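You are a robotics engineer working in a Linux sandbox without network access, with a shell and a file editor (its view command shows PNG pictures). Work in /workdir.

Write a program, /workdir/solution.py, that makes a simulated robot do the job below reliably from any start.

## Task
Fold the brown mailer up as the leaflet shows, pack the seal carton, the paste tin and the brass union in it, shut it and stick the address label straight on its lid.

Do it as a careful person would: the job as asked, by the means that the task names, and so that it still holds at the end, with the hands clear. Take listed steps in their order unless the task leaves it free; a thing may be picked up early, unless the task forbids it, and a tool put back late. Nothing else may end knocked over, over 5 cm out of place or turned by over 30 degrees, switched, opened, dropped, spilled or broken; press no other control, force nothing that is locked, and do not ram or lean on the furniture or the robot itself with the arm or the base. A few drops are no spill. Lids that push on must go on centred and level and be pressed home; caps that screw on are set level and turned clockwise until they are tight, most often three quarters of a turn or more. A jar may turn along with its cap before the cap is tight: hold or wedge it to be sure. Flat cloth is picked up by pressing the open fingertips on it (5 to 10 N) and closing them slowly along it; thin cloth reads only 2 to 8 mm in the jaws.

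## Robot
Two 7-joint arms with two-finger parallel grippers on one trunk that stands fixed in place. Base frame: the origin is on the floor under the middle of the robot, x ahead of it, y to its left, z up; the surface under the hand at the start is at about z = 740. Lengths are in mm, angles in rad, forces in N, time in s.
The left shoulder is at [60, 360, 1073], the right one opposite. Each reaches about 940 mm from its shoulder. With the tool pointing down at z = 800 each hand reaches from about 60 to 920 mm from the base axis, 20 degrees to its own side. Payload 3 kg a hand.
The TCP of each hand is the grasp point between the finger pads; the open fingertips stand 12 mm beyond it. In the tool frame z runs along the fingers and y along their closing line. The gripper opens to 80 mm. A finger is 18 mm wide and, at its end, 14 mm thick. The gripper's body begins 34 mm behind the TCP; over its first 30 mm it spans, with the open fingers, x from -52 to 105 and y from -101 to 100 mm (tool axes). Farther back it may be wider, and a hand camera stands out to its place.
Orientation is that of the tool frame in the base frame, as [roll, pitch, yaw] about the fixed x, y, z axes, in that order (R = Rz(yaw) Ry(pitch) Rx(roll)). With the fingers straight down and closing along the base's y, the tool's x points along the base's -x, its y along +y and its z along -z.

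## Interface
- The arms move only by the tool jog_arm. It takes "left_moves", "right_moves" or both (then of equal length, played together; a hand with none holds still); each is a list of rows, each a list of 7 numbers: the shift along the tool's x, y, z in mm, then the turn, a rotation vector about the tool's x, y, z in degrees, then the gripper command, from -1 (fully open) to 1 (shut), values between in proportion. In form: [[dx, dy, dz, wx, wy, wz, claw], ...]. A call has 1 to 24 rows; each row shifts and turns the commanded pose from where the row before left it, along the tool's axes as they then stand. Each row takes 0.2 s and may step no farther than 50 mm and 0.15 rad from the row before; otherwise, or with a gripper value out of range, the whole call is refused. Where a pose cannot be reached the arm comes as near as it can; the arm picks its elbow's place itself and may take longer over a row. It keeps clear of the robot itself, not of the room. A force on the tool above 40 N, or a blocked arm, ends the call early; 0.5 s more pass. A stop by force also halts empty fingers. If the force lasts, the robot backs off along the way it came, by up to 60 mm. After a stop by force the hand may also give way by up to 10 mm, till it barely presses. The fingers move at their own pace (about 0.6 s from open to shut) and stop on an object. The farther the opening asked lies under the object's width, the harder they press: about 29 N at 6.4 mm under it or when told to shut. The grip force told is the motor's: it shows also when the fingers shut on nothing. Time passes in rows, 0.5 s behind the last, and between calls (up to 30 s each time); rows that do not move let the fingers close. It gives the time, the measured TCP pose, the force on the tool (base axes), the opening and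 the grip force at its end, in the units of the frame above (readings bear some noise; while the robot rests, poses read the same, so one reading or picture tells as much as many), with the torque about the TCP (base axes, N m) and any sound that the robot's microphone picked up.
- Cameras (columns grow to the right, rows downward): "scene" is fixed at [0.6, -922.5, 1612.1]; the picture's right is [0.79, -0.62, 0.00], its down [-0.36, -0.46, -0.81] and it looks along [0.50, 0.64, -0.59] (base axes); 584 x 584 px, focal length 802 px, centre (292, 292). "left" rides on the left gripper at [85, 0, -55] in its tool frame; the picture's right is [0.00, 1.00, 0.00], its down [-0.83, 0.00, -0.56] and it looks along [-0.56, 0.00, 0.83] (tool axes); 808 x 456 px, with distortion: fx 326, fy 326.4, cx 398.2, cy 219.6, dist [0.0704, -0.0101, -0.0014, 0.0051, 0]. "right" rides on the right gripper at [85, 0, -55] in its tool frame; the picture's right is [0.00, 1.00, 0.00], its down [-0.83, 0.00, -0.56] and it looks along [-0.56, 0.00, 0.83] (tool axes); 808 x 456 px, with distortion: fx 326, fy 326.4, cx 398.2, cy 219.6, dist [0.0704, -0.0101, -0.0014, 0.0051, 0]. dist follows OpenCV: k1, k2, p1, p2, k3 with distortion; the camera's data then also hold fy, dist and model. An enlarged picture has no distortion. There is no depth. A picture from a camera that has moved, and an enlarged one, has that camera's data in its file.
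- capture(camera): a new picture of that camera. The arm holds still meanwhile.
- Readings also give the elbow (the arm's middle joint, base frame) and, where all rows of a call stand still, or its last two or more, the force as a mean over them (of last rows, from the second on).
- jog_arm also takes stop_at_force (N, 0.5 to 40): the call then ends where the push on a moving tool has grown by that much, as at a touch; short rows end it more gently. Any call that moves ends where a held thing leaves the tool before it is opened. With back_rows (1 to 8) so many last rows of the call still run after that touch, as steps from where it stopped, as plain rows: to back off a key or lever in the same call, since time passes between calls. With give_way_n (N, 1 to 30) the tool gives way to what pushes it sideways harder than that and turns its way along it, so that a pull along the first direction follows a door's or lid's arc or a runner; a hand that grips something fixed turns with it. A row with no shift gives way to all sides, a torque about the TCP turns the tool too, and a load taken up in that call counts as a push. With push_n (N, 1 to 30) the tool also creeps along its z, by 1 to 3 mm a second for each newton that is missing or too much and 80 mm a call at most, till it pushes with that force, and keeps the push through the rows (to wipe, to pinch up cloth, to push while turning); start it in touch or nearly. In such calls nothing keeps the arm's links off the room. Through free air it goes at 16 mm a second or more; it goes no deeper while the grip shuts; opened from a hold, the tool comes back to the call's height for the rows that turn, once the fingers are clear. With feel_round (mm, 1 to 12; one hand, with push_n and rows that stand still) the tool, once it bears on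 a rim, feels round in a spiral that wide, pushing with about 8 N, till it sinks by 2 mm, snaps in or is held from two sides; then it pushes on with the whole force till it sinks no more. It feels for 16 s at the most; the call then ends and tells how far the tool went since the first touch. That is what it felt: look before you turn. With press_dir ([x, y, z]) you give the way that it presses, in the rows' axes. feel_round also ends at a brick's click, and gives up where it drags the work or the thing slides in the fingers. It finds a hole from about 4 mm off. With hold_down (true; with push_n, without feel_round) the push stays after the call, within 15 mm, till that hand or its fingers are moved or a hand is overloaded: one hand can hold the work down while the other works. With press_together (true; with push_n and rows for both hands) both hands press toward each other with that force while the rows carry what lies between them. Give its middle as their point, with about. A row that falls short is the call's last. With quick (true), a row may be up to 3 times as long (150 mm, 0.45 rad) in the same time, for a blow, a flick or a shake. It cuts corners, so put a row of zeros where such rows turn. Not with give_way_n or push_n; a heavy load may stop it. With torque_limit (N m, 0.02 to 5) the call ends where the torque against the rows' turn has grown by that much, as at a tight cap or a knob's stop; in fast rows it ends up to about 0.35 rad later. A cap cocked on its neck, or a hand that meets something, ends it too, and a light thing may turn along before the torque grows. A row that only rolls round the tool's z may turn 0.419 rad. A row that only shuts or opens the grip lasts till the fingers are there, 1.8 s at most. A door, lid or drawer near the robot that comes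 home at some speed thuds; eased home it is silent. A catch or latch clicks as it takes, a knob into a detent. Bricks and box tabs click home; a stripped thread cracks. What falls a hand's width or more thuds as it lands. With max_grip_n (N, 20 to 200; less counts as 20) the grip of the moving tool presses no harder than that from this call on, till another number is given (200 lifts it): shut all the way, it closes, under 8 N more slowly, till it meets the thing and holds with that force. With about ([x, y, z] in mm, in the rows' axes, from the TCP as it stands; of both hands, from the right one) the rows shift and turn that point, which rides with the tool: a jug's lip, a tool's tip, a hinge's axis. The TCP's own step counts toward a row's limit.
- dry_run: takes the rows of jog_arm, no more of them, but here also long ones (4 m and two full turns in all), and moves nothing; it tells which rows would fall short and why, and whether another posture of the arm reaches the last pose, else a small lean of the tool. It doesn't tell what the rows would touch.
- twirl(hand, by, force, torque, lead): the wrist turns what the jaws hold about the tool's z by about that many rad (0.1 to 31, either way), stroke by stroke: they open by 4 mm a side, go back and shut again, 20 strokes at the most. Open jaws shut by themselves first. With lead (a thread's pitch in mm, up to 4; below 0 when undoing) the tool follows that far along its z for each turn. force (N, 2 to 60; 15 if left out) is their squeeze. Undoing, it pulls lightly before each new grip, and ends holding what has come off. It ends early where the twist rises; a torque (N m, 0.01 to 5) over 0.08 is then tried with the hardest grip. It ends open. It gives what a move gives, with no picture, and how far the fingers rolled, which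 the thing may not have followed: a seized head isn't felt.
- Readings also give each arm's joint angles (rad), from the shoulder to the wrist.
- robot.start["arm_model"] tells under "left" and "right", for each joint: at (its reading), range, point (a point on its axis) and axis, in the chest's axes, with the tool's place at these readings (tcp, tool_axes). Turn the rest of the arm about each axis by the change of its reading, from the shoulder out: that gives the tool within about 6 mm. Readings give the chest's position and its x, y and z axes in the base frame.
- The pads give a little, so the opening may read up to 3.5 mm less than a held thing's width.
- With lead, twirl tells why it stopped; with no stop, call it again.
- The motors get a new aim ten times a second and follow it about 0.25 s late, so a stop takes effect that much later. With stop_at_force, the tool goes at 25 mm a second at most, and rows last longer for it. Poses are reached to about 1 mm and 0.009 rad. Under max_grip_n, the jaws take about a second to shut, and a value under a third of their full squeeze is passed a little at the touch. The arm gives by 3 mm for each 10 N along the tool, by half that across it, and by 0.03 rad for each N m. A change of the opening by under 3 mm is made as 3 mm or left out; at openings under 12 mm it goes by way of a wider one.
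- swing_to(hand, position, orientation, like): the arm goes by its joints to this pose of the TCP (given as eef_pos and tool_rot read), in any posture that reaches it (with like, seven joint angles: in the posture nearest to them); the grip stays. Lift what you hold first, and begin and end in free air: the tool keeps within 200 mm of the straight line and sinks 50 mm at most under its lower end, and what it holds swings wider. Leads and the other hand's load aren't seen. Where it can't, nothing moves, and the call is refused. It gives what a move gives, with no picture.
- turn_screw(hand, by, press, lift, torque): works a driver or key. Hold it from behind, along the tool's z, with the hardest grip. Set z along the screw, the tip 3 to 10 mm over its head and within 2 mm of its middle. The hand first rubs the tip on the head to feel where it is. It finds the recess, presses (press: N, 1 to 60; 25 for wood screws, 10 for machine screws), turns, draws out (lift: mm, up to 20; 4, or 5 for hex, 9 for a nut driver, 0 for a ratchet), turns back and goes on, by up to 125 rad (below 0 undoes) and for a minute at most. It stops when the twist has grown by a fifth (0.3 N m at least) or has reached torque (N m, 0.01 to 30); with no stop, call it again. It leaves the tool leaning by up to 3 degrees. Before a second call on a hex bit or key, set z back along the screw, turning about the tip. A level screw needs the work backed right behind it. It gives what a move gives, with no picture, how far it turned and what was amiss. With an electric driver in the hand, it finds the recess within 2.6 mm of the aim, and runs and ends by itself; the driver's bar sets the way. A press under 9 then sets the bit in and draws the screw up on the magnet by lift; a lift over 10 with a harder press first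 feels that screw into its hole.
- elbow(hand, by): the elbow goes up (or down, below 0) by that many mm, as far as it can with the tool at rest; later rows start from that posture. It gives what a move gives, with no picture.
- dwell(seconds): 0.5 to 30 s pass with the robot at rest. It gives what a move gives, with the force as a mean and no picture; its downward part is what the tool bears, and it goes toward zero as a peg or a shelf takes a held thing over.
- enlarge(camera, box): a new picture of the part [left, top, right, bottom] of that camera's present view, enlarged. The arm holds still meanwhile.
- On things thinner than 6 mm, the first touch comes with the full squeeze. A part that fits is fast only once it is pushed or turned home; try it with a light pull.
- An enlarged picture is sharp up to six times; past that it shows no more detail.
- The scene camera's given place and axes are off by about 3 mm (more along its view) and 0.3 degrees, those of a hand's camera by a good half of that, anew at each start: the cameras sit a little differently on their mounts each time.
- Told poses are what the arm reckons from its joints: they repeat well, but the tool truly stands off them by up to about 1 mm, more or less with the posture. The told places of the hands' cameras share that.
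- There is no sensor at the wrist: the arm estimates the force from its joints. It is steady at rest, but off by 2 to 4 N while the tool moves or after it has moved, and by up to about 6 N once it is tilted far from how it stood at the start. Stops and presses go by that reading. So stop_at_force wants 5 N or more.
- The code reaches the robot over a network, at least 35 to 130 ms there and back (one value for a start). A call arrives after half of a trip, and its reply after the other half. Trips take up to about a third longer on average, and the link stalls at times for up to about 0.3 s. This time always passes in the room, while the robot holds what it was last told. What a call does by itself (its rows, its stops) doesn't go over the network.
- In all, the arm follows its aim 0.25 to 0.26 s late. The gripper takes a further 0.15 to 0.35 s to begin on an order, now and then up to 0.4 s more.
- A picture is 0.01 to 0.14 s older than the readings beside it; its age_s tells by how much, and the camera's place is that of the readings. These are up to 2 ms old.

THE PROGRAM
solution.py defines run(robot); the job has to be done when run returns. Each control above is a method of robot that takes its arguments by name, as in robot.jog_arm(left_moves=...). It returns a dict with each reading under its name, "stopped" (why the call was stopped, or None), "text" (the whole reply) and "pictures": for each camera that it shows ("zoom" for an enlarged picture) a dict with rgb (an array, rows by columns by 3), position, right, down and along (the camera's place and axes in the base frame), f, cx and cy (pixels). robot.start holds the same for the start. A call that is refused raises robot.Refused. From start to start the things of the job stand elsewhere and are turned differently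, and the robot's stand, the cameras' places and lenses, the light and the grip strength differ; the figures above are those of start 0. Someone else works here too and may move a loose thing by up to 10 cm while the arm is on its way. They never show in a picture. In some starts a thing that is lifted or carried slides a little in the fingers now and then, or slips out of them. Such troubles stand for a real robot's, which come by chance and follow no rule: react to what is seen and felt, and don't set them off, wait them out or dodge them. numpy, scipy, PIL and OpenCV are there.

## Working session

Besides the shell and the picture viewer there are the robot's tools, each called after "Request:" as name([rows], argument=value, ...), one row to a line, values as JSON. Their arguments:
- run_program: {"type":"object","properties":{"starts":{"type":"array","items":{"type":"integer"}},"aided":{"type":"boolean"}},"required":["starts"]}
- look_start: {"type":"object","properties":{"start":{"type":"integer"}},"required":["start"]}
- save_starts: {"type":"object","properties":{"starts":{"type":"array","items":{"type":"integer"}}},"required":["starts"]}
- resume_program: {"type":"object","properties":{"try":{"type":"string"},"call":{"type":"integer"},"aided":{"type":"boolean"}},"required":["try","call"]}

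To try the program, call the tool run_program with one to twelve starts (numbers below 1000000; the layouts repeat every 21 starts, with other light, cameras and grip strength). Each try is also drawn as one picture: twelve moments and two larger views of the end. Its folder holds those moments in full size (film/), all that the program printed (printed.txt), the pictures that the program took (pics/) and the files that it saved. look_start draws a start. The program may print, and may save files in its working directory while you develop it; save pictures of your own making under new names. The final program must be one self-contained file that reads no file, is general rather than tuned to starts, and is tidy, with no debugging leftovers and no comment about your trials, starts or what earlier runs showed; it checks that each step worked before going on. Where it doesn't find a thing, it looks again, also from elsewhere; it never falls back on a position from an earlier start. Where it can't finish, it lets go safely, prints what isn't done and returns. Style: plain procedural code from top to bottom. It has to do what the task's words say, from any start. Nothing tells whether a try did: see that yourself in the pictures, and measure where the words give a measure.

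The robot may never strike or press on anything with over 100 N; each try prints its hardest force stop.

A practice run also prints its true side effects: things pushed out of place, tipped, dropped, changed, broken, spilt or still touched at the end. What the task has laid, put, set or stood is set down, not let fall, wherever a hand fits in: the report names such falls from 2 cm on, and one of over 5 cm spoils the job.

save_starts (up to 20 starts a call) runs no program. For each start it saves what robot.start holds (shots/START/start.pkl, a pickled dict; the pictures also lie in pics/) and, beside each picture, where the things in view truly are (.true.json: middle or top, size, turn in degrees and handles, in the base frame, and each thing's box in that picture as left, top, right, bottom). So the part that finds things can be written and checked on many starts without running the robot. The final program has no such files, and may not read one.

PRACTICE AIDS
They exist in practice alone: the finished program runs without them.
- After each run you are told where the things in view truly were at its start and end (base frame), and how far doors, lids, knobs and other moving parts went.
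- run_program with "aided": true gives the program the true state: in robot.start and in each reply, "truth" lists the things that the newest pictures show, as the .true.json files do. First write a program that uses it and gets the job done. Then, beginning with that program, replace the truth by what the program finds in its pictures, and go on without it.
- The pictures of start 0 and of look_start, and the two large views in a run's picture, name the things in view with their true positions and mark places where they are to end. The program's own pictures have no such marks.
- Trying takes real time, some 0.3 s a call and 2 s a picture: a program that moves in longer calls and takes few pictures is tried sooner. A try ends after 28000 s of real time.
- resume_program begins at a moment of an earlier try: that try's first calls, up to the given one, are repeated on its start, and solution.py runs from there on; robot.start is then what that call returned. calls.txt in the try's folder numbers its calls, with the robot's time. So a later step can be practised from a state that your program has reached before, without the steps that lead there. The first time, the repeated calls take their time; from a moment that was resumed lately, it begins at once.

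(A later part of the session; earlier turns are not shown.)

```bash
cd /workdir/src; cat c_find.py d_goods.py e_square.py
```

```text
# ---------------------------------------------------------------- finding the things

COLOUR = {"seal carton": "blue", "paste tin": "yellow", "brass union": "brass"}
MIDDLE = (0, 45, 0)                     # the middle of the flat blank, in its own frame


def find_edge(views):
    """How far ahead the table begins: where the dark floor gives way to its pale top."""
    steps = []
    for view in views:
        x, y = view.ground[..., 0], view.ground[..., 1]
        for strip in range(-450, 450, 50):
            near = view.clear & (y >= strip) & (y < strip + 50) & (x >= 350) & (x < 590)
            bins = ((x[near] - 350) // 3).astype(int)
            count = np.bincount(bins, minlength=80)
            light = np.bincount(bins, np.clip(view.light[near], -0.8, 0), 80) / np.where(count, count, np.nan)
            rises = np.nan_to_num(np.convolve(light, [1, 1, 1, -1, -1, -1], "valid") / 3)
            if rises.max() > 0.25:
                steps.append(350 + 3 * (rises.argmax() + 3))
    return float(np.median(steps)) if len(steps) > 5 else None


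def find_blank(views):
    flat = mailer(S.folds)
    spots = patches(views, "card", 0, 1)
    if spots:
        guesses = [(*(np.median(spots, 0) + (dx, dy) - MIDDLE[1] * unit(yaw + 90)), yaw)
                   for dx in range(-90, 61, 30) for dy in range(-90, 91, 30) for yaw in range(0, 360, 15)]
        pose = fit(lambda *pose: score(views, "card", placed(flat, *pose)), guesses, (25, 25, 8))
        log("blank", pose, match(views, "card", placed(flat, *pose)))
        if match(views, "card", placed(flat, *pose)) > 0.8:
            place_mailer(*pose)
            return True
    return False


def find_mailer(views, expected):
    """Measure where the mailer lies and how far some of its creases are folded. A crease that the outline
    tells nothing about is taken to stand as expected."""
    names, hoped = list(expected), np.array(list(expected.values()), float)

    def pieces(x, y, yaw, *angles):
        return placed(mailer({**S.folds, **dict(zip(names, angles))}), x, y, yaw)

    def merit(*numbers):
        return score(views, "card", pieces(*numbers)) - 3 * np.abs(numbers[3:] - hoped).sum()

    best = max(([*(S.origin[:2] + (dx, dy)), heading(S.axes[:, 0]), *angles]
                for angles in (hoped, [S.folds.get(name, 0) for name in names])
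                for dx in range(-100, 101, 25) for dy in range(-100, 101, 25)), key=lambda numbers: merit(*numbers))
    for _ in range(2):
        best[:3] = fit(lambda *pose: merit(*pose, *best[3:]), [best[:3]], (10, 10, 6))
        for k in range(3, len(best)):
            best[k] = max(range(-10, 126, 5), key=lambda angle: merit(*best[:k], angle, *best[k + 1:]))
    best = fit(merit, [best], (2, 2, 1) + (5,) * len(names))
    log("mailer", best[:3], match(views, "card", pieces(*best)), dict(zip(names, best[3:])))
    if match(views, "card", pieces(*best)) < 0.7:
        return False
    place_mailer(*best[:3])
    S.folds.update(zip(names, best[3:]))
    return True


def good_shape(name):
    long, short = np.array(SIZE[name]) / 2
    if name == "paste tin":
        return prism([long * unit(a) for a in range(0, 360, 20)], 0, 17)
    if name == "brass union":
        return np.array([(x, *(9 * unit(a) + (0, 8.5))) for x in (-long, long) for a in range(0, 360, 60)])
    return block((-long, long), (-short, short), (0, 17))


def find_goods(views):
    """The goods that these views show, each with its spot and its turn. The union has the tin's colour and
    would fit inside it, so the tin is struck out before the union is sought."""
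    found = {}
    for name, colour in COLOUR.items():
        shape = good_shape(name)
        guesses = [(*spot, yaw) for spot in patches(views, colour, 10, 3)
                   for yaw in ([0] if name == "paste tin" else range(0, 180, 45))]
        if guesses:
            pose = fit(lambda *pose: score(views, colour, placed([shape], *pose)), guesses, (6, 6, 15), 6)
            log(name, pose, match(views, colour, placed([shape], *pose)))
            if match(views, colour, placed([shape], *pose)) > -0.05:
                found[name] = pose[:2], pose[2]
                for view in views if name == "paste tin" else []:
                    view.rated["brass"][cover(view, placed([1.2 * shape - 2 * Z], *pose)) > 0] = -1
    return found


def find_label(views):
    """Find the middle of the label on its feeder, and the heading from its free end to its stuck end."""
    feeder, label = [block((-1, 104), (-58, 58), (0, 74))], [block((-37, 37), (-27, 27), (75,))]

    def merit(*pose):
        return score(views, "dark", placed(feeder, *pose)) + 2 * score(views, "white", placed(label, *pose))

    guesses = [(*(spot - 50 * unit(yaw)), yaw) for spot in patches(views, "dark", 50, 2) for yaw in range(-90, 91, 20)]
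    if guesses:
        pose = fit(merit, guesses, (10, 10, 8))
        log("label", pose, match(views, "white", placed(label, *pose)))
        if match(views, "dark", placed(feeder, *pose)) > 0 and match(views, "white", placed(label, *pose)) > 0.6:
            S.label = pose
            return True
    return False


def look_ahead(s, x, y):
    rise(s, 260)
    travel(s, (np.array([x, y, S.table + 300]), upright((-1, 0)), OPEN))
    return look(s)


def survey():
    for s in HAND:
        calibrate(s, look_ahead(s, 470, 60 - s * 210))
    views = []
    for x, spread in ((470, 210), (660, 260), (430, 330), (580, 350)):
        fresh = [look_ahead(s, x, 60 - s * spread) for s in HAND]
        edge = find_edge(views + fresh)
        if edge is not None and abs(edge - S.edge) > 6:
            S.edge = edge
            views, fresh = [], [look(s) for s in HAND]
        views += fresh
        S.goods = find_goods(views)
        if edge is not None and len(S.goods) == len(SIZE) and find_blank(views) and find_label(views):
            return
    raise Failed("the table's edge, the blank, the three goods and the label were not all seen")


def look_from_side(s, height=250):
    pose = at(0, 25, height) + [0, -s * 200, 0], upright((0, -s)), OPEN
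    rise(s, 130)
    travel(s, pose)
    swing(s, pose)
    return look(s)


def inspect(expected=None):
    """Look at the mailer from both sides, and again from higher up if that does not show it."""
    for height in (250, 340, 290):
        try:
            views = [look_from_side(s, height) for s in HAND]
            if find_mailer(views, expected) if expected else find_blank(views):
                return
        except Stopped:
            free_hands()
    raise Failed("the mailer was lost from sight")


# ---------------------------------------------------------------- the goods

SHOULDER = np.array([60.0, 360.0])      # of the left arm, which handles the goods


def grasp(spot, closing, lean, height, gap):
    """The left hand's pose over a spot, closing along a heading and leaning toward its camera."""
    camera = unit(170 + wrap(closing + 90 - 170, 180))
    R = spin(np.cross(Z, [*camera, 0]), lean) @ upright(camera)
    return np.array([*spot, S.table + height + 6]) - (TIP - 6) * R[:, 2], R, gap


def clearance(point, pieces):
    """How far a point of the table lies from the nearest of some pieces, seen from above."""
    return min(-cv2.pointPolygonTest(cv2.convexHull(piece[:, :2].astype(np.float32)), tuple(map(float, point)), True)
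               for piece in pieces)


def other_goods(name):
    return [placed([good_shape(other)], *spot, yaw)[0] for other, (spot, yaw) in S.goods.items() if other != name]


def far_lean(spot):
    """The hand reaches far spots only when it leans back toward the robot."""
    return float(np.clip((np.linalg.norm(spot - SHOULDER) - 770) / 3.5, 0, 26))


def easiest_grip(name):
    """The closing heading and the width across which a good is taken with room for both fingers."""
    (spot, yaw), (long, short) = S.goods[name], SIZE[name]
    across = heading(spot - SHOULDER) + 90

    def merit(grip):
        closing, width = grip
        room = min(clearance(spot + k * (width / 2 + 15) * unit(closing), other_goods(name)) for k in (1, -1))
        return min(room, 22) - abs(wrap(closing - across, 180)) * (0.03 + far_lean(spot) / 100)

    grips = [(across + a, long) for a in range(0, 180, 15)] if long == short else [(yaw, long), (yaw + 90, short)]
    return max(grips, key=merit)


def seek_good(name):
    """Look for a good from farther up, round the spot where it was last seen."""
    spot = S.goods[name][0]
    for dx, dy in ((-40, 0), (-130, 60), (-100, -70), (30, 40)):
        found = find_goods([look_ahead(-1, np.clip(spot[0] + dx, 440, 760), spot[1] + dy)])
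        if name in found:
            S.goods[name] = found[name]
            return
    raise Failed("the %s was lost from sight" % name)


def pick(name, grip, lean=0.0):
    """Look at a good from close by and take it off the table. Gives the closing heading, the width and the lean."""
    for _ in range(4):
        spot = S.goods[name][0]
        closing, width = grip(name)
        leaning = max(lean, far_lean(spot))
        travel(-1, grasp(spot, closing, leaning, 70, OPEN))
        found = find_goods([look(-1)])
        if name not in found:
            seek_good(name)
            continue
        S.goods[name] = found[name]
        if np.linalg.norm(found[name][0] - spot) < 15 and abs(wrap(grip(name)[0] - closing, 180)) < 20:
            spot, closing = found[name][0], grip(name)[0]
            travel(-1, grasp(spot, closing, leaning, 30, width + 16))
            move(-1, grasp(spot, closing, leaning, 5, None), step=5, stop_at_force=10)
            move(-1, (None, None, 0), still=7, max_grip_n=20)
            log("grip", name, width, opening(-1))
            if not width - 5 < opening(-1) < width + 4:
                raise Stopped("the %s is not in the jaws" % name)
            move(-1, grasp(spot, closing, leaning, 29, None), step=12)
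            return closing, width, leaning
    raise Failed("the %s did not stay where it was seen" % name)


def release(gap):
    move(-1, (None, None, gap), still=3, max_grip_n=200)


def parking_merit(name, place):
    """How well a spot lies out of the way of the blank, of the hands and of the other goods; 0 is good enough."""
    x, y = place
    blank = [at(0, 0, 0) + piece @ S.axes.T for piece in mailer({})]
    return min(0, x - 715, 850 - x, y - 355, 490 - y, np.linalg.norm(place - work_middle()) - 280,
               clearance(place, other_goods(name)) - 58, clearance(place, blank) - 40)


def work_middle():
    """Where the blank's middle lies when its front wall overhangs the table's edge."""
    return np.array([S.edge + 70 + MIDDLE[1], WORK_Y])


def park_goods():
    """Set the goods down where the folding will not disturb them."""
    places = [np.array([x, y], float) for x in range(725, 841, 15) for y in range(365, 486, 15)]
    aside(1)
    for _ in range(10):
        merits = {name: parking_merit(name, spot) for name, (spot, _) in S.goods.items()}
        name = min(merits, key=merits.get)
        if merits[name] > -8:
            return
        try:
            closing, width, lean = pick(name, easiest_grip)
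            spot, yaw = S.goods[name]
            place = max(places, key=lambda place: parking_merit(name, place) + abs(place - [780, 425]).sum() / 200)
            move(-1, grasp(place, closing, lean, 29, 0), step=30)
            move(-1, grasp(place, closing, lean, 6, 0), step=8)
            S.goods[name] = place, yaw
            release(width + 16)
            rise(-1, 80)
        except Stopped:
            release(OPEN)
            S.aim[-1] = measured(-1)
            S.goods[name] = S.aim[-1][0][:2], S.goods[name][1]
            seek_good(name)
    raise Failed("the goods could not be cleared from the blank's way")


def pack(name, x, y, lean):
    spot, yaw = S.goods[name]
    closing, width = (yaw + 90, SIZE[name][1]) if name == "seal carton" else (yaw, SIZE[name][0])
    pick(name, 90 if name == "paste tin" else closing, width, lean)

    def inside(x, y, z):
        return tips((x, y, z), tool((0, -1), (0, -lean)), 0)

    low = 18.5 + 0.43 * lean
    travel(-1, inside(-255, 110, 30))
    move(-1, inside(-255, y, 30), inside(-205, y - 15, 34))
    move(-1, inside(-200, y - 15, 82), inside(x, y - 0.16 * lean * 6, 82))
    move(-1, inside(x, y, low + 5), step=20)
    move(-1, inside(x, y, low), step=3)
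    move(-1, (None, None, width + 6), still=3, max_grip_n=200)
    report("packed", ("left",))
    move(-1, drawn_back(S.aim[-1], 62), step=20)
    move(-1, (at(-255, -30, 100),), (at(-255, 110, 90),))


# ---------------------------------------------------------------- laying the blank square at the table's edge

# Edges at which a finger turns the blank anticlockwise, each as a point and the way it is pushed.
PUSHES = (((195, -49.5), (0, 1)), ((-195, 49.5), (0, -1)), ((77, 235), (-1, 0)), ((131, 174), (-1, 0)),
          ((-139.5, -77), (1, 0)), ((100, -110), (0, 1)))


def touch(s, pose, newtons, hold=False):
    """Come down to a pose that is a little above a surface, and press on that surface."""
    rise(s, 130)
    travel(s, drawn_back(pose, 110))
    move(s, drawn_back(pose, 12))
    move(s, pose, step=6)
    press(s, newtons, hold)


def slide_blank(shift):
    """Drag the blank under two fingertips. They slip on it by about a third."""
    aside(-1)
    R = spin(Y, -14) @ upright((-1, 0))
    touch(1, (at(*MIDDLE) + 9 * Z - TIP * R[:, 2], R, OPEN), 10)
    way = shift * min(1.45, 190 / np.linalg.norm(shift))
    move(1, (S.aim[1][0] + [*way, 0],), step=6, push_n=10)
    back_off(1, 120)


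def turn_blank(degrees):
    """Pin the blank's middle with the right hand and push one of its edges round with the left."""
    way, middle = np.sign(degrees), at(*MIDDLE)
    first, last = -2.0, np.degrees(np.arccos((S.edge + 28 - middle[0]) / 200))

    def stroke(push):
        """How far a push can go, between the right arm's place and the table's edge, and how handy it lies."""
        direction = heading(at(way * push[0][0], push[0][1], 0) - middle)
        room = (last - direction if way > 0 else direction - first) * (first <= direction <= last)
        return min(room, abs(degrees)), -abs(direction - 75)

    push = max(PUSHES, key=stroke)
    (x, y), (dx, dy) = push
    ahead = S.axes @ [way * dx, dy, 0]
    R = spin(np.cross(Z, ahead), 12) @ upright(way * np.cross(ahead, Z))
    contact = at(way * x, y, 10) - (NARROW / 2 + THICK) * ahead - TIP * R[:, 2]
    aside(-1)
    pin = spin(X, 24) @ upright((0, -1))
    touch(1, (middle + 10 * Z - TIP * pin[:, 2], pin, NARROW), 9, hold=True)
    touch(-1, (contact - 8 * ahead, R, NARROW), 6)
    contact[2] = measured(-1)[0][2] + 0.4
    back_off(-1, 6)
    move(-1, (contact - 8 * ahead, R), step=1.5)
    turns = [spin(Z, way * a) for a in np.linspace(0, stroke(push)[0] + 2, 2 + int(stroke(push)[0] / 4))]
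    move(-1, *[(middle + T @ (contact - middle), T @ R) for T in turns], step=8)
    move(-1, (S.aim[-1][0] - 5 * turns[-1] @ ahead + 6 * Z,), step=4)
    back_off(-1, 120)
    aside(-1)
    back_off(1, 120)


def square_blank():
    for _ in range(14):
        inspect()
        shift, turn = work_middle() - at(*MIDDLE)[:2], wrap(-90 - heading(S.axes[:, 0]))
        try:
            if not (-35 if abs(turn) > 3.5 else -8) < shift[0] < 8 or abs(shift[1]) > 15:
                slide_blank(shift)
            elif abs(turn) > 3.5:
                turn_blank(turn)
            else:
                return
        except Stopped:
            free_hands()
    raise Failed("the blank could not be laid square at the table's edge")
```

```bash
cd /workdir/src; cat f_fold.py g_shut.py
```

```text
# ---------------------------------------------------------------- folding

FRONT_CREASE, BACK_CREASE = (0, -HALF, 1.5), (0, HALF, 1.5)
CARD = 0.8, 6.0                         # what the jaws read with one thickness of card between them


def fold_front():
    """Take the overhanging front wall by its faces, start the back crease with it, then stand it up."""
    def held(angle, gap=0.0):
        return swung((at(62, -HALF, 54.5), tool((1, 0)), gap), FRONT_CREASE, X, 90 - angle)

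    present = max(S.folds.get("front", 0), 0)
    fork = (held(present)[0] + 3 * held(present)[1][:, 2], held(max(present, 20))[1], 30)
    aside(1, tool((1, 0)), 30)
    aside(-1, tool((0, 1)), 14)
    touch(-1, tips((-66, 74, 8), tool((0, 1), (-14, 12)), 14), 12, hold=True)
    report("held")
    move(1, (at(110, -115, 110),), (at(62, -135, 60), held(55)[1]), drawn_back(fork, 40))
    move(1, fork, step=10)
    move(1, held(max(present, 20), 14), step=6, still=1)
    bite(1, *CARD)
    report("fork")
    move(1, *[held(a) for a in np.linspace(max(present, 20), 20, 6)])
    move(1, *[swung(held(20), BACK_CREASE, X, -a) for a in range(5, 56, 5)])
    wait(3)
    report("base up")
    move(1, *[swung(held(20), BACK_CREASE, X, -a) for a in range(50, 24, -5)])
    back_off(-1, 110)
    aside(-1)
    move(1, *[swung(held(20), BACK_CREASE, X, -a) for a in range(20, -1, -5)])
    report("base down")
    move(1, *[held(a) for a in range(27, 119, 7)])
    wait(5)
    report("front up")
    move(1, *[held(a) for a in range(112, 69, -7)])
    jaws(1, 40)
    back_off(1, 90)
    aside(1)
    report("front rest")


def fold_back():
    """Push the lid over toward the front till the back wall is folded far enough to stand by itself."""
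    def behind(radius, angle, gap=OPEN, lean=10):
        y, z = np.array([HALF, 1.5]) + radius * unit(angle) + 1.5 * unit(angle - 90)
        return tips((-20, y, z), tool((-1, 0), (0, lean)), gap, (0, -1), THICK)

    fetch_mailer(min(S.edge + 72, 532))
    aside(-1)
    touch(1, tips((180, 0, 14), tool((1, 0), (20, 0)), 70), 14, hold=True)
    start = behind(222, 10, NARROW, -3)
    travel(-1, (start[0] + 130 * Z, *start[1:]))
    move(-1, start)
    report("behind")
    move(-1, *[behind(205, a, NARROW, -3) for a in (14, 20, 26, 32, 40)], step=12)
    report("40")
    move(-1, *[behind(200, a, NARROW, 0) for a in (48, 56, 64, 72, 80)], step=15)
    over = [(197, 90), (195, 100), (195, 110), (195, 120), (195, 128), (190, 135), (150, 138), (100, 139), (52, 139)]
    move(-1, *[behind(r, a, gap) for (r, a), gap in zip(over, (20, 35, 50, 65) + (OPEN,) * 5)], step=15)
    report("139")
    move(-1, behind(47, 152), step=2)
    wait(10)
    report("overfold")
    move(-1, behind(52, 139), step=4)
    move(-1, *[behind(*o) for o in over[::-1]], behind(195, 80), behind(200, 70), step=15)
    back_off(-1, 70)
    move(-1, (at(-200, 100, 270),))
    aside(-1)
    back_off(1, 100)
    report("back rest")


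def wall_hold(s, gap=0.0, lean=25):
    """The pose in which a hand holds the upright front wall, leaning away from the other hand."""
    return at(s * (27 + lean), -HALF, 44), tool((s, 0), (s * lean, 0)), gap


def take_front_wall(s, lean=25):
    """Grip the front wall, stand it upright and hold the mailer down by it."""
    grip = swung(wall_hold(s, 64, lean), FRONT_CREASE, X, 90 - np.clip(S.folds["front"], 79, 90))
    aside(-s)
    aside(s, grip[1], 64)
    high = drawn_back(grip, 70)
    move(s, (high[0] - 25 * S.axes[:, 1],), (drawn_back(grip, 30)[0] - 12 * S.axes[:, 1],))
    move(s, grip, step=12)
    bite(s, *CARD)
    move(s, wall_hold(s, 0, lean), step=4)
    move(s, (S.aim[s][0] - 2 * Z,), step=1.5)
    report("wall taken")


def leave_front_wall(s):
    jaws(s, 40)
    move(s, (drawn_back(S.aim[s], 70)[0] - 12 * S.axes[:, 1],), step=20)
    aside(s)


def fetch_mailer(x=WORK_X):
    """Slide the mailer by its front wall to the working place, unless it lies there."""
    for _ in range(4):
        if np.linalg.norm(S.origin[:2] - (x, WORK_Y)) < 16 and abs(wrap(heading(S.axes[:, 0]) + 90)) < 5:
            return
        try:
            take_front_wall(1, 0)
            place_mailer(x, WORK_Y, -90)
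            move(1, (S.aim[1][0] + 4 * Z,), (wall_hold(1, 0, 0)[0] + 2 * Z, wall_hold(1, 0, 0)[1]), step=6)
            move(1, wall_hold(1, 0, 0), step=1.5)
            leave_front_wall(1)
        except Stopped:
            free_hands()
        inspect({name: S.folds.get(name, 0) for name in ("bottom", "front", "back", "lid")})
    raise Failed("the mailer could not be brought to the working place")


def around(hinge, radius, angle):
    """Where the middle of a fingertip stands when it pushes a flap to this angle: outward, and off its wall."""
    normal = unit(angle - 90)
    return np.array([hinge, 0]) + radius * unit(angle) + normal * (1.5 + np.abs(normal) @ [THICK / 2, WIDE / 2])


def fold_front_ear(s):
    def pushing(angle):
        x, off = around(90, 33, angle)
        return tips((s * x, off - HALF, 31), tool((0, -1)), OPEN, (-s, 0), THICK / 2)

    aside(s, tool((0, -1)), OPEN)
    move(s, drawn_back(pushing(-25), 70), pushing(-25))
    move(s, *[pushing(a) for a in range(-10, 161, 10)], step=8)
    wait(8)
    report("front ear")
    move(s, *[pushing(a) for a in range(150, 59, -15)], step=10)
    back_off(s, 70)
    report("front ear rest")


def fold_back_ear(s):
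    """The wing above the ear bars the way round, so the ear is first pulled forward from the side."""
    def pulling(x, off):
        return tips((s * x, HALF - off, 14), tool((s, 0), (s * 30, 0)), OPEN, (0, 1))

    def pushing(angle):
        x, off = around(90, 33, angle)
        wall = np.interp(angle, [90, 160], [86, 66])
        y, z = np.array([HALF, 1.5]) + 24 * unit(180 - wall) * [-1, 1] + off * unit(90 + wall)
        return tips((s * x, y, z), tool((0, -1), (0, -25)), OPEN, (-s, 0), THICK / 2)

    aside(s, pulling(0, 0)[1], OPEN)
    move(s, drawn_back(pulling(170, -24), 70), pulling(170, -24))
    move(s, pulling(124, -24), pulling(124, 10), pulling(120, 25), pulling(113, 37), step=10)
    wait(3)
    report("pulled")
    move(s, pulling(124, 20), pulling(170, 15), step=15)
    back_off(s, 80)
    aside(s, pushing(0)[1], OPEN)
    outside = (pushing(35)[0] + s * 35 * S.axes[:, 0], *pushing(35)[1:])
    move(s, drawn_back(outside, 60), outside)
    report("pull rest")
    move(s, *[pushing(a) for a in range(40, 161, 10)], step=8)
    wait(8)
    report("back ear")
    move(s, *[pushing(a) for a in range(150, 59, -15)], step=10)
    back_off(s, 80)
    report("back ear rest")


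def fold_ears(s):
    fetch_mailer()
    take_front_wall(-s)
    if S.folds.get(HAND[s] + " front ear", 0) < 70:
        fold_front_ear(s)
    if S.folds.get(HAND[s] + " back ear", 0) < 70:
        fold_back_ear(s)
    aside(s)
    leave_front_wall(-s)


def on_flap(outer, over, along):
    """A point on the outer face of the inner side wall, with the outer wall at one angle and the inner wall
    turned over from it by another."""
    return (np.array([93.3, 1.5]) + 57.9 * unit(outer) + 6.9 * unit(outer + min(over, 90))
            + along * unit(outer + over) + 1.5 * unit(outer + over - 90))


def side_pose(s, point, gap, lean, finger, depth=0.0, y=-6):
    return tips((s * point[0], y, point[1]), tool((0, -1), (s * lean, 0)), gap, (s * finger, 0), depth)


def raise_side(s):
    """Tip the blank by the held front wall, get a finger under the side flap and fold it up."""
    aside(s, side_pose(s, (0, 0), OPEN, 30, 1)[1], OPEN)
    hold = wall_hold(-s)
    move(-s, (hold[0] + S.axes @ [0, 4, 32], hold[1]), step=6)
    report("tipped")
    move(s, side_pose(s, (250, 70), OPEN, 30, 1, y=-28), side_pose(s, (240, 12), OPEN, 30, 1, y=-28))
    move(s, side_pose(s, (203, 11), OPEN, 30, 1, y=-28), step=15)
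    move(-s, (hold[0] + 5 * Z,), step=6)
    move(-s, (hold[0] - 2 * Z,), step=1.5)
    report("under")
    up = ((20, 0, OPEN, 30), (32, 6, OPEN, 30), (45, 14, 60, 30), (58, 24, 40, 25), (70, 36, 35, 20))
    way = [side_pose(s, on_flap(a, b, 42), gap, lean, 1) for a, b, gap, lean in up]
    move(s, *way, step=10)
    report("side up")
    move(s, *way[::-1][:4], side_pose(s, (245, 55), OPEN, 30, 1), step=15)
    back_off(s, 80)
    report("side rest")


def stand_back_wall(s):
    def behind(y, z):
        return tips((s * 55, y, z), tool((0, -1)), OPEN, (-s, 0), THICK / 2)

    aside(s, tool((0, -1)), OPEN)
    move(s, (at(s * 280, -20, 250),), behind(165, 240), behind(165, 180))
    move(s, behind(100, 188), behind(47, 192), step=10)
    report("erect")
    move(s, behind(75, 192), step=10)
    move(s, behind(75, 240), (at(s * 280, -20, 250),))


def close_side(s):
    """Roll the side flap over the ears, squeeze its tabs to their slots and press them home."""
    def inner(point, gap, lean):
        return side_pose(s, point, gap, lean, -1, THICK)

    clicks = S.clicks
    aside(s, inner((0, 0), 55, 22)[1], 55)
    move(s, inner((235, 110), 55, 22), inner((235, 40), 55, 22))
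    move(s, *[inner(on_flap(a, b, 57) - [0, 14], 55, 22) for a, b in ((30, 0), (45, 5), (60, 8), (75, 10), (88, 12))],
         *[inner(on_flap(90, b, 46), 55, 22) for b in (30, 50, 65)], step=10)
    report("over")
    for over, lean, outside in ((78, 25, 102), (90, 25, 97), (100, 22, 95.5), (110, 19, 95.5), (120, 16, 95.5),
                                (135, 9, 95.5), (150, 0, 95.5)):
        point = on_flap(90, over, 37)
        move(s, side_pose(s, point, (outside - point[0]) / unit(lean)[0], lean, -1), step=6, still=1)
    report("150")
    move(s, side_pose(s, (96, 24), 26, -8, 1), step=6, still=2)
    move(s, (side_pose(s, (95, 24), 16, -8, 1)[0], None, 0), step=6, still=4)
    report("squeeze")
    for newtons in (18, 28):
        move(s, still=7, push_n=newtons, max_grip_n=20)
    report("squeeze 2")
    move(s, (None, None, 30), still=3, max_grip_n=200)
    back_off(s, 70)
    top = tips((s * 88, -6, 70), tool((0, -1)), NARROW, (s, 0), THICK / 2)
    move(s, drawn_back(top, 25), still=3)
    move(s, top, step=8)
    for newtons in (10, 20) if S.clicks >= clicks + 2 else (10, 20, 27):
        press(s, newtons)
        report("top")
    wait(2)
    back_off(s, 35)
    move(s, (at(s * 150, -6, 130),))
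    report("side done")


def fold_side(s):
    fetch_mailer()
    take_front_wall(-s)
    raise_side(s)
    dev_look(s)
    if S.folds["back"] < 84:
        stand_back_wall(s)
    close_side(s)
    aside(s)
    leave_front_wall(-s)


# ---------------------------------------------------------------- shutting

LID_CREASE = np.array([55.5, 59.8])     # y and z, with the back wall standing
LID, TUCK = 103.4, 51.3


def take_side_wall(s):
    grip = tips((s * 90, -24, 34), tool((0, -1), (0, -22)), 40)
    aside(-s)
    aside(s, grip[1], 40)
    move(s, (at(s * 200, -60, 110),), drawn_back(grip, 55))
    move(s, grip, step=12)
    bite(s, 5, 15)
    move(s, (grip[0] - 2 * Z,), step=1.5)


def leave_side_wall(s):
    jaws(s, 40)
    back_off(s, 55)
    move(s, (at(s * 200, -60, 110),))
    aside(s)


def fold_wing(s):
    def pushing(angle):
        x, off = around(82, 38, angle)
        give = np.interp(angle, [0, 60, 90, 150], [0, -4, 0, 6])
        R = tool((0, -1), (s * 25, np.interp(angle, [100, 150], [0, -15])))
        return tips((s * x, LID_CREASE[0] - off + give, LID_CREASE[1] + 50), R, OPEN, (-s, 0), THICK / 2)

    fetch_mailer()
    take_side_wall(-s)
    aside(s, pushing(0)[1], OPEN)
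    move(s, (pushing(-25)[0] + s * 50 * S.axes[:, 0],), pushing(-25))
    move(s, *[pushing(a) for a in range(-10, 81, 10)], step=8)
    report("wing 80")
    move(s, *[pushing(a) for a in range(90, 161, 10)], step=8)
    wait(8)
    report("wing")
    move(s, *[pushing(a) for a in range(150, 59, -15)], step=10)
    aside(s)
    leave_side_wall(-s)
    report("wing rest")


def backstop(s, off=0.0, x=60):
    """A fingertip behind the back wall, which keeps the mailer from sliding away."""
    return tips((s * x, HALF + 9 + off, 48), tool((0, -1), (s * 28, 25)), 60, (-s, 0), THICK / 2)


def set_backstop(s):
    aside(s, backstop(s)[1], 60)
    move(s, (backstop(s, 25)[0] + S.axes @ [s * 90, 0, 20],), backstop(s, 15))
    move(s, backstop(s), step=5)


def leave_backstop(s):
    move(s, backstop(s, 15), (backstop(s, 25)[0] + S.axes @ [s * 90, 0, 20],))
    aside(s)


def fold_tuck():
    """Take the tuck flap by its faces and roll it forward."""
    crease = (-5, LID_CREASE[0] - 2, LID_CREASE[1] + LID + 0.5)

    def held(angle, gap=0.0):
        return swung((at(*crease) + 36 * Z, tool((1, 0), (25, 0)), gap), crease, X, angle)

    aside(1, tool((1, 0)), 60)
    set_backstop(-1)
    move(1, (at(200, 45, 250),), drawn_back(held(0, 60), 45))
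    move(1, held(0, 60), step=12)
    bite(1, *CARD)
    move(1, *[held(a) for a in range(5, 46, 5)])
    report("tuck 45")
    move(1, *[held(a) for a in range(50, 89, 4)])
    wait(6)
    report("tuck")
    move(1, *[held(a) for a in range(80, 47, -8)])
    jaws(1, 30)
    back_off(1, 45)
    move(1, (S.aim[1][0] + 50 * Z,), (at(200, 25, 250),))
    leave_backstop(-1)
    report("tuck rest")


def on_tuck(lid, tuck, along):
    return LID_CREASE + LID * unit(90 + lid) + along * unit(90 + lid + tuck) + 1.5 * unit(lid + tuck)


def guiding(lid, tuck):
    """The pose in which a fingertip on the tuck flap holds the lid and the flap at these angles."""
    y, z = on_tuck(lid, tuck, 23)
    z += THICK * max(0, np.tan(np.radians(90 - min(lid + tuck, 90))))
    lean = np.interp(lid + tuck, [90, 160], [32, 5]), np.interp(lid + tuck, [110, 170], [0, -27])
    return tips((-41, y, z + 3), tool((1, 0), lean), 30, (0, 1), THICK)


def shut_lid():
    start = guiding(0, 48)
    travel(1, (at(200, 25, 250), *start[1:]))
    set_backstop(-1)
    move(1, (start[0] + S.axes @ [40, 0, 30], *start[1:]), (start[0] + 12 * Z,))
    move(1, start, guiding(12, 50), guiding(25, 53), step=5)
    move(1, guiding(36, 62), step=4)
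    move(-1, backstop(-1, 4, 50), backstop(-1, 4, 37), backstop(-1, 0, 37), step=6)
    report("36")
    for lid, tuck in ((43, 75), (48, 90), (51, 103), (54, 112), (62, 113), (69, 110), (75, 105)):
        move(1, guiding(lid, tuck), step=4)
        report("%d %d" % (lid, tuck))
    wait(3)
    move(1, (S.aim[1][0] + S.axes @ [0, -22, 2],), step=5)
    report("free")
    top = tips((-10, -42, 120), tool((1, 0), (10, 0)), 30, (0, 1), THICK / 2)
    move(1, (S.aim[1][0] + 55 * Z,), top)
    report("above")
    move(1, (top[0] - 50 * Z,), step=6)
    report("lid low")
    press(1, 12)
    wait(10)
    report("lid pressed")
    back_off(1, 60)
    leave_backstop(-1)
    report("lid rest")
```

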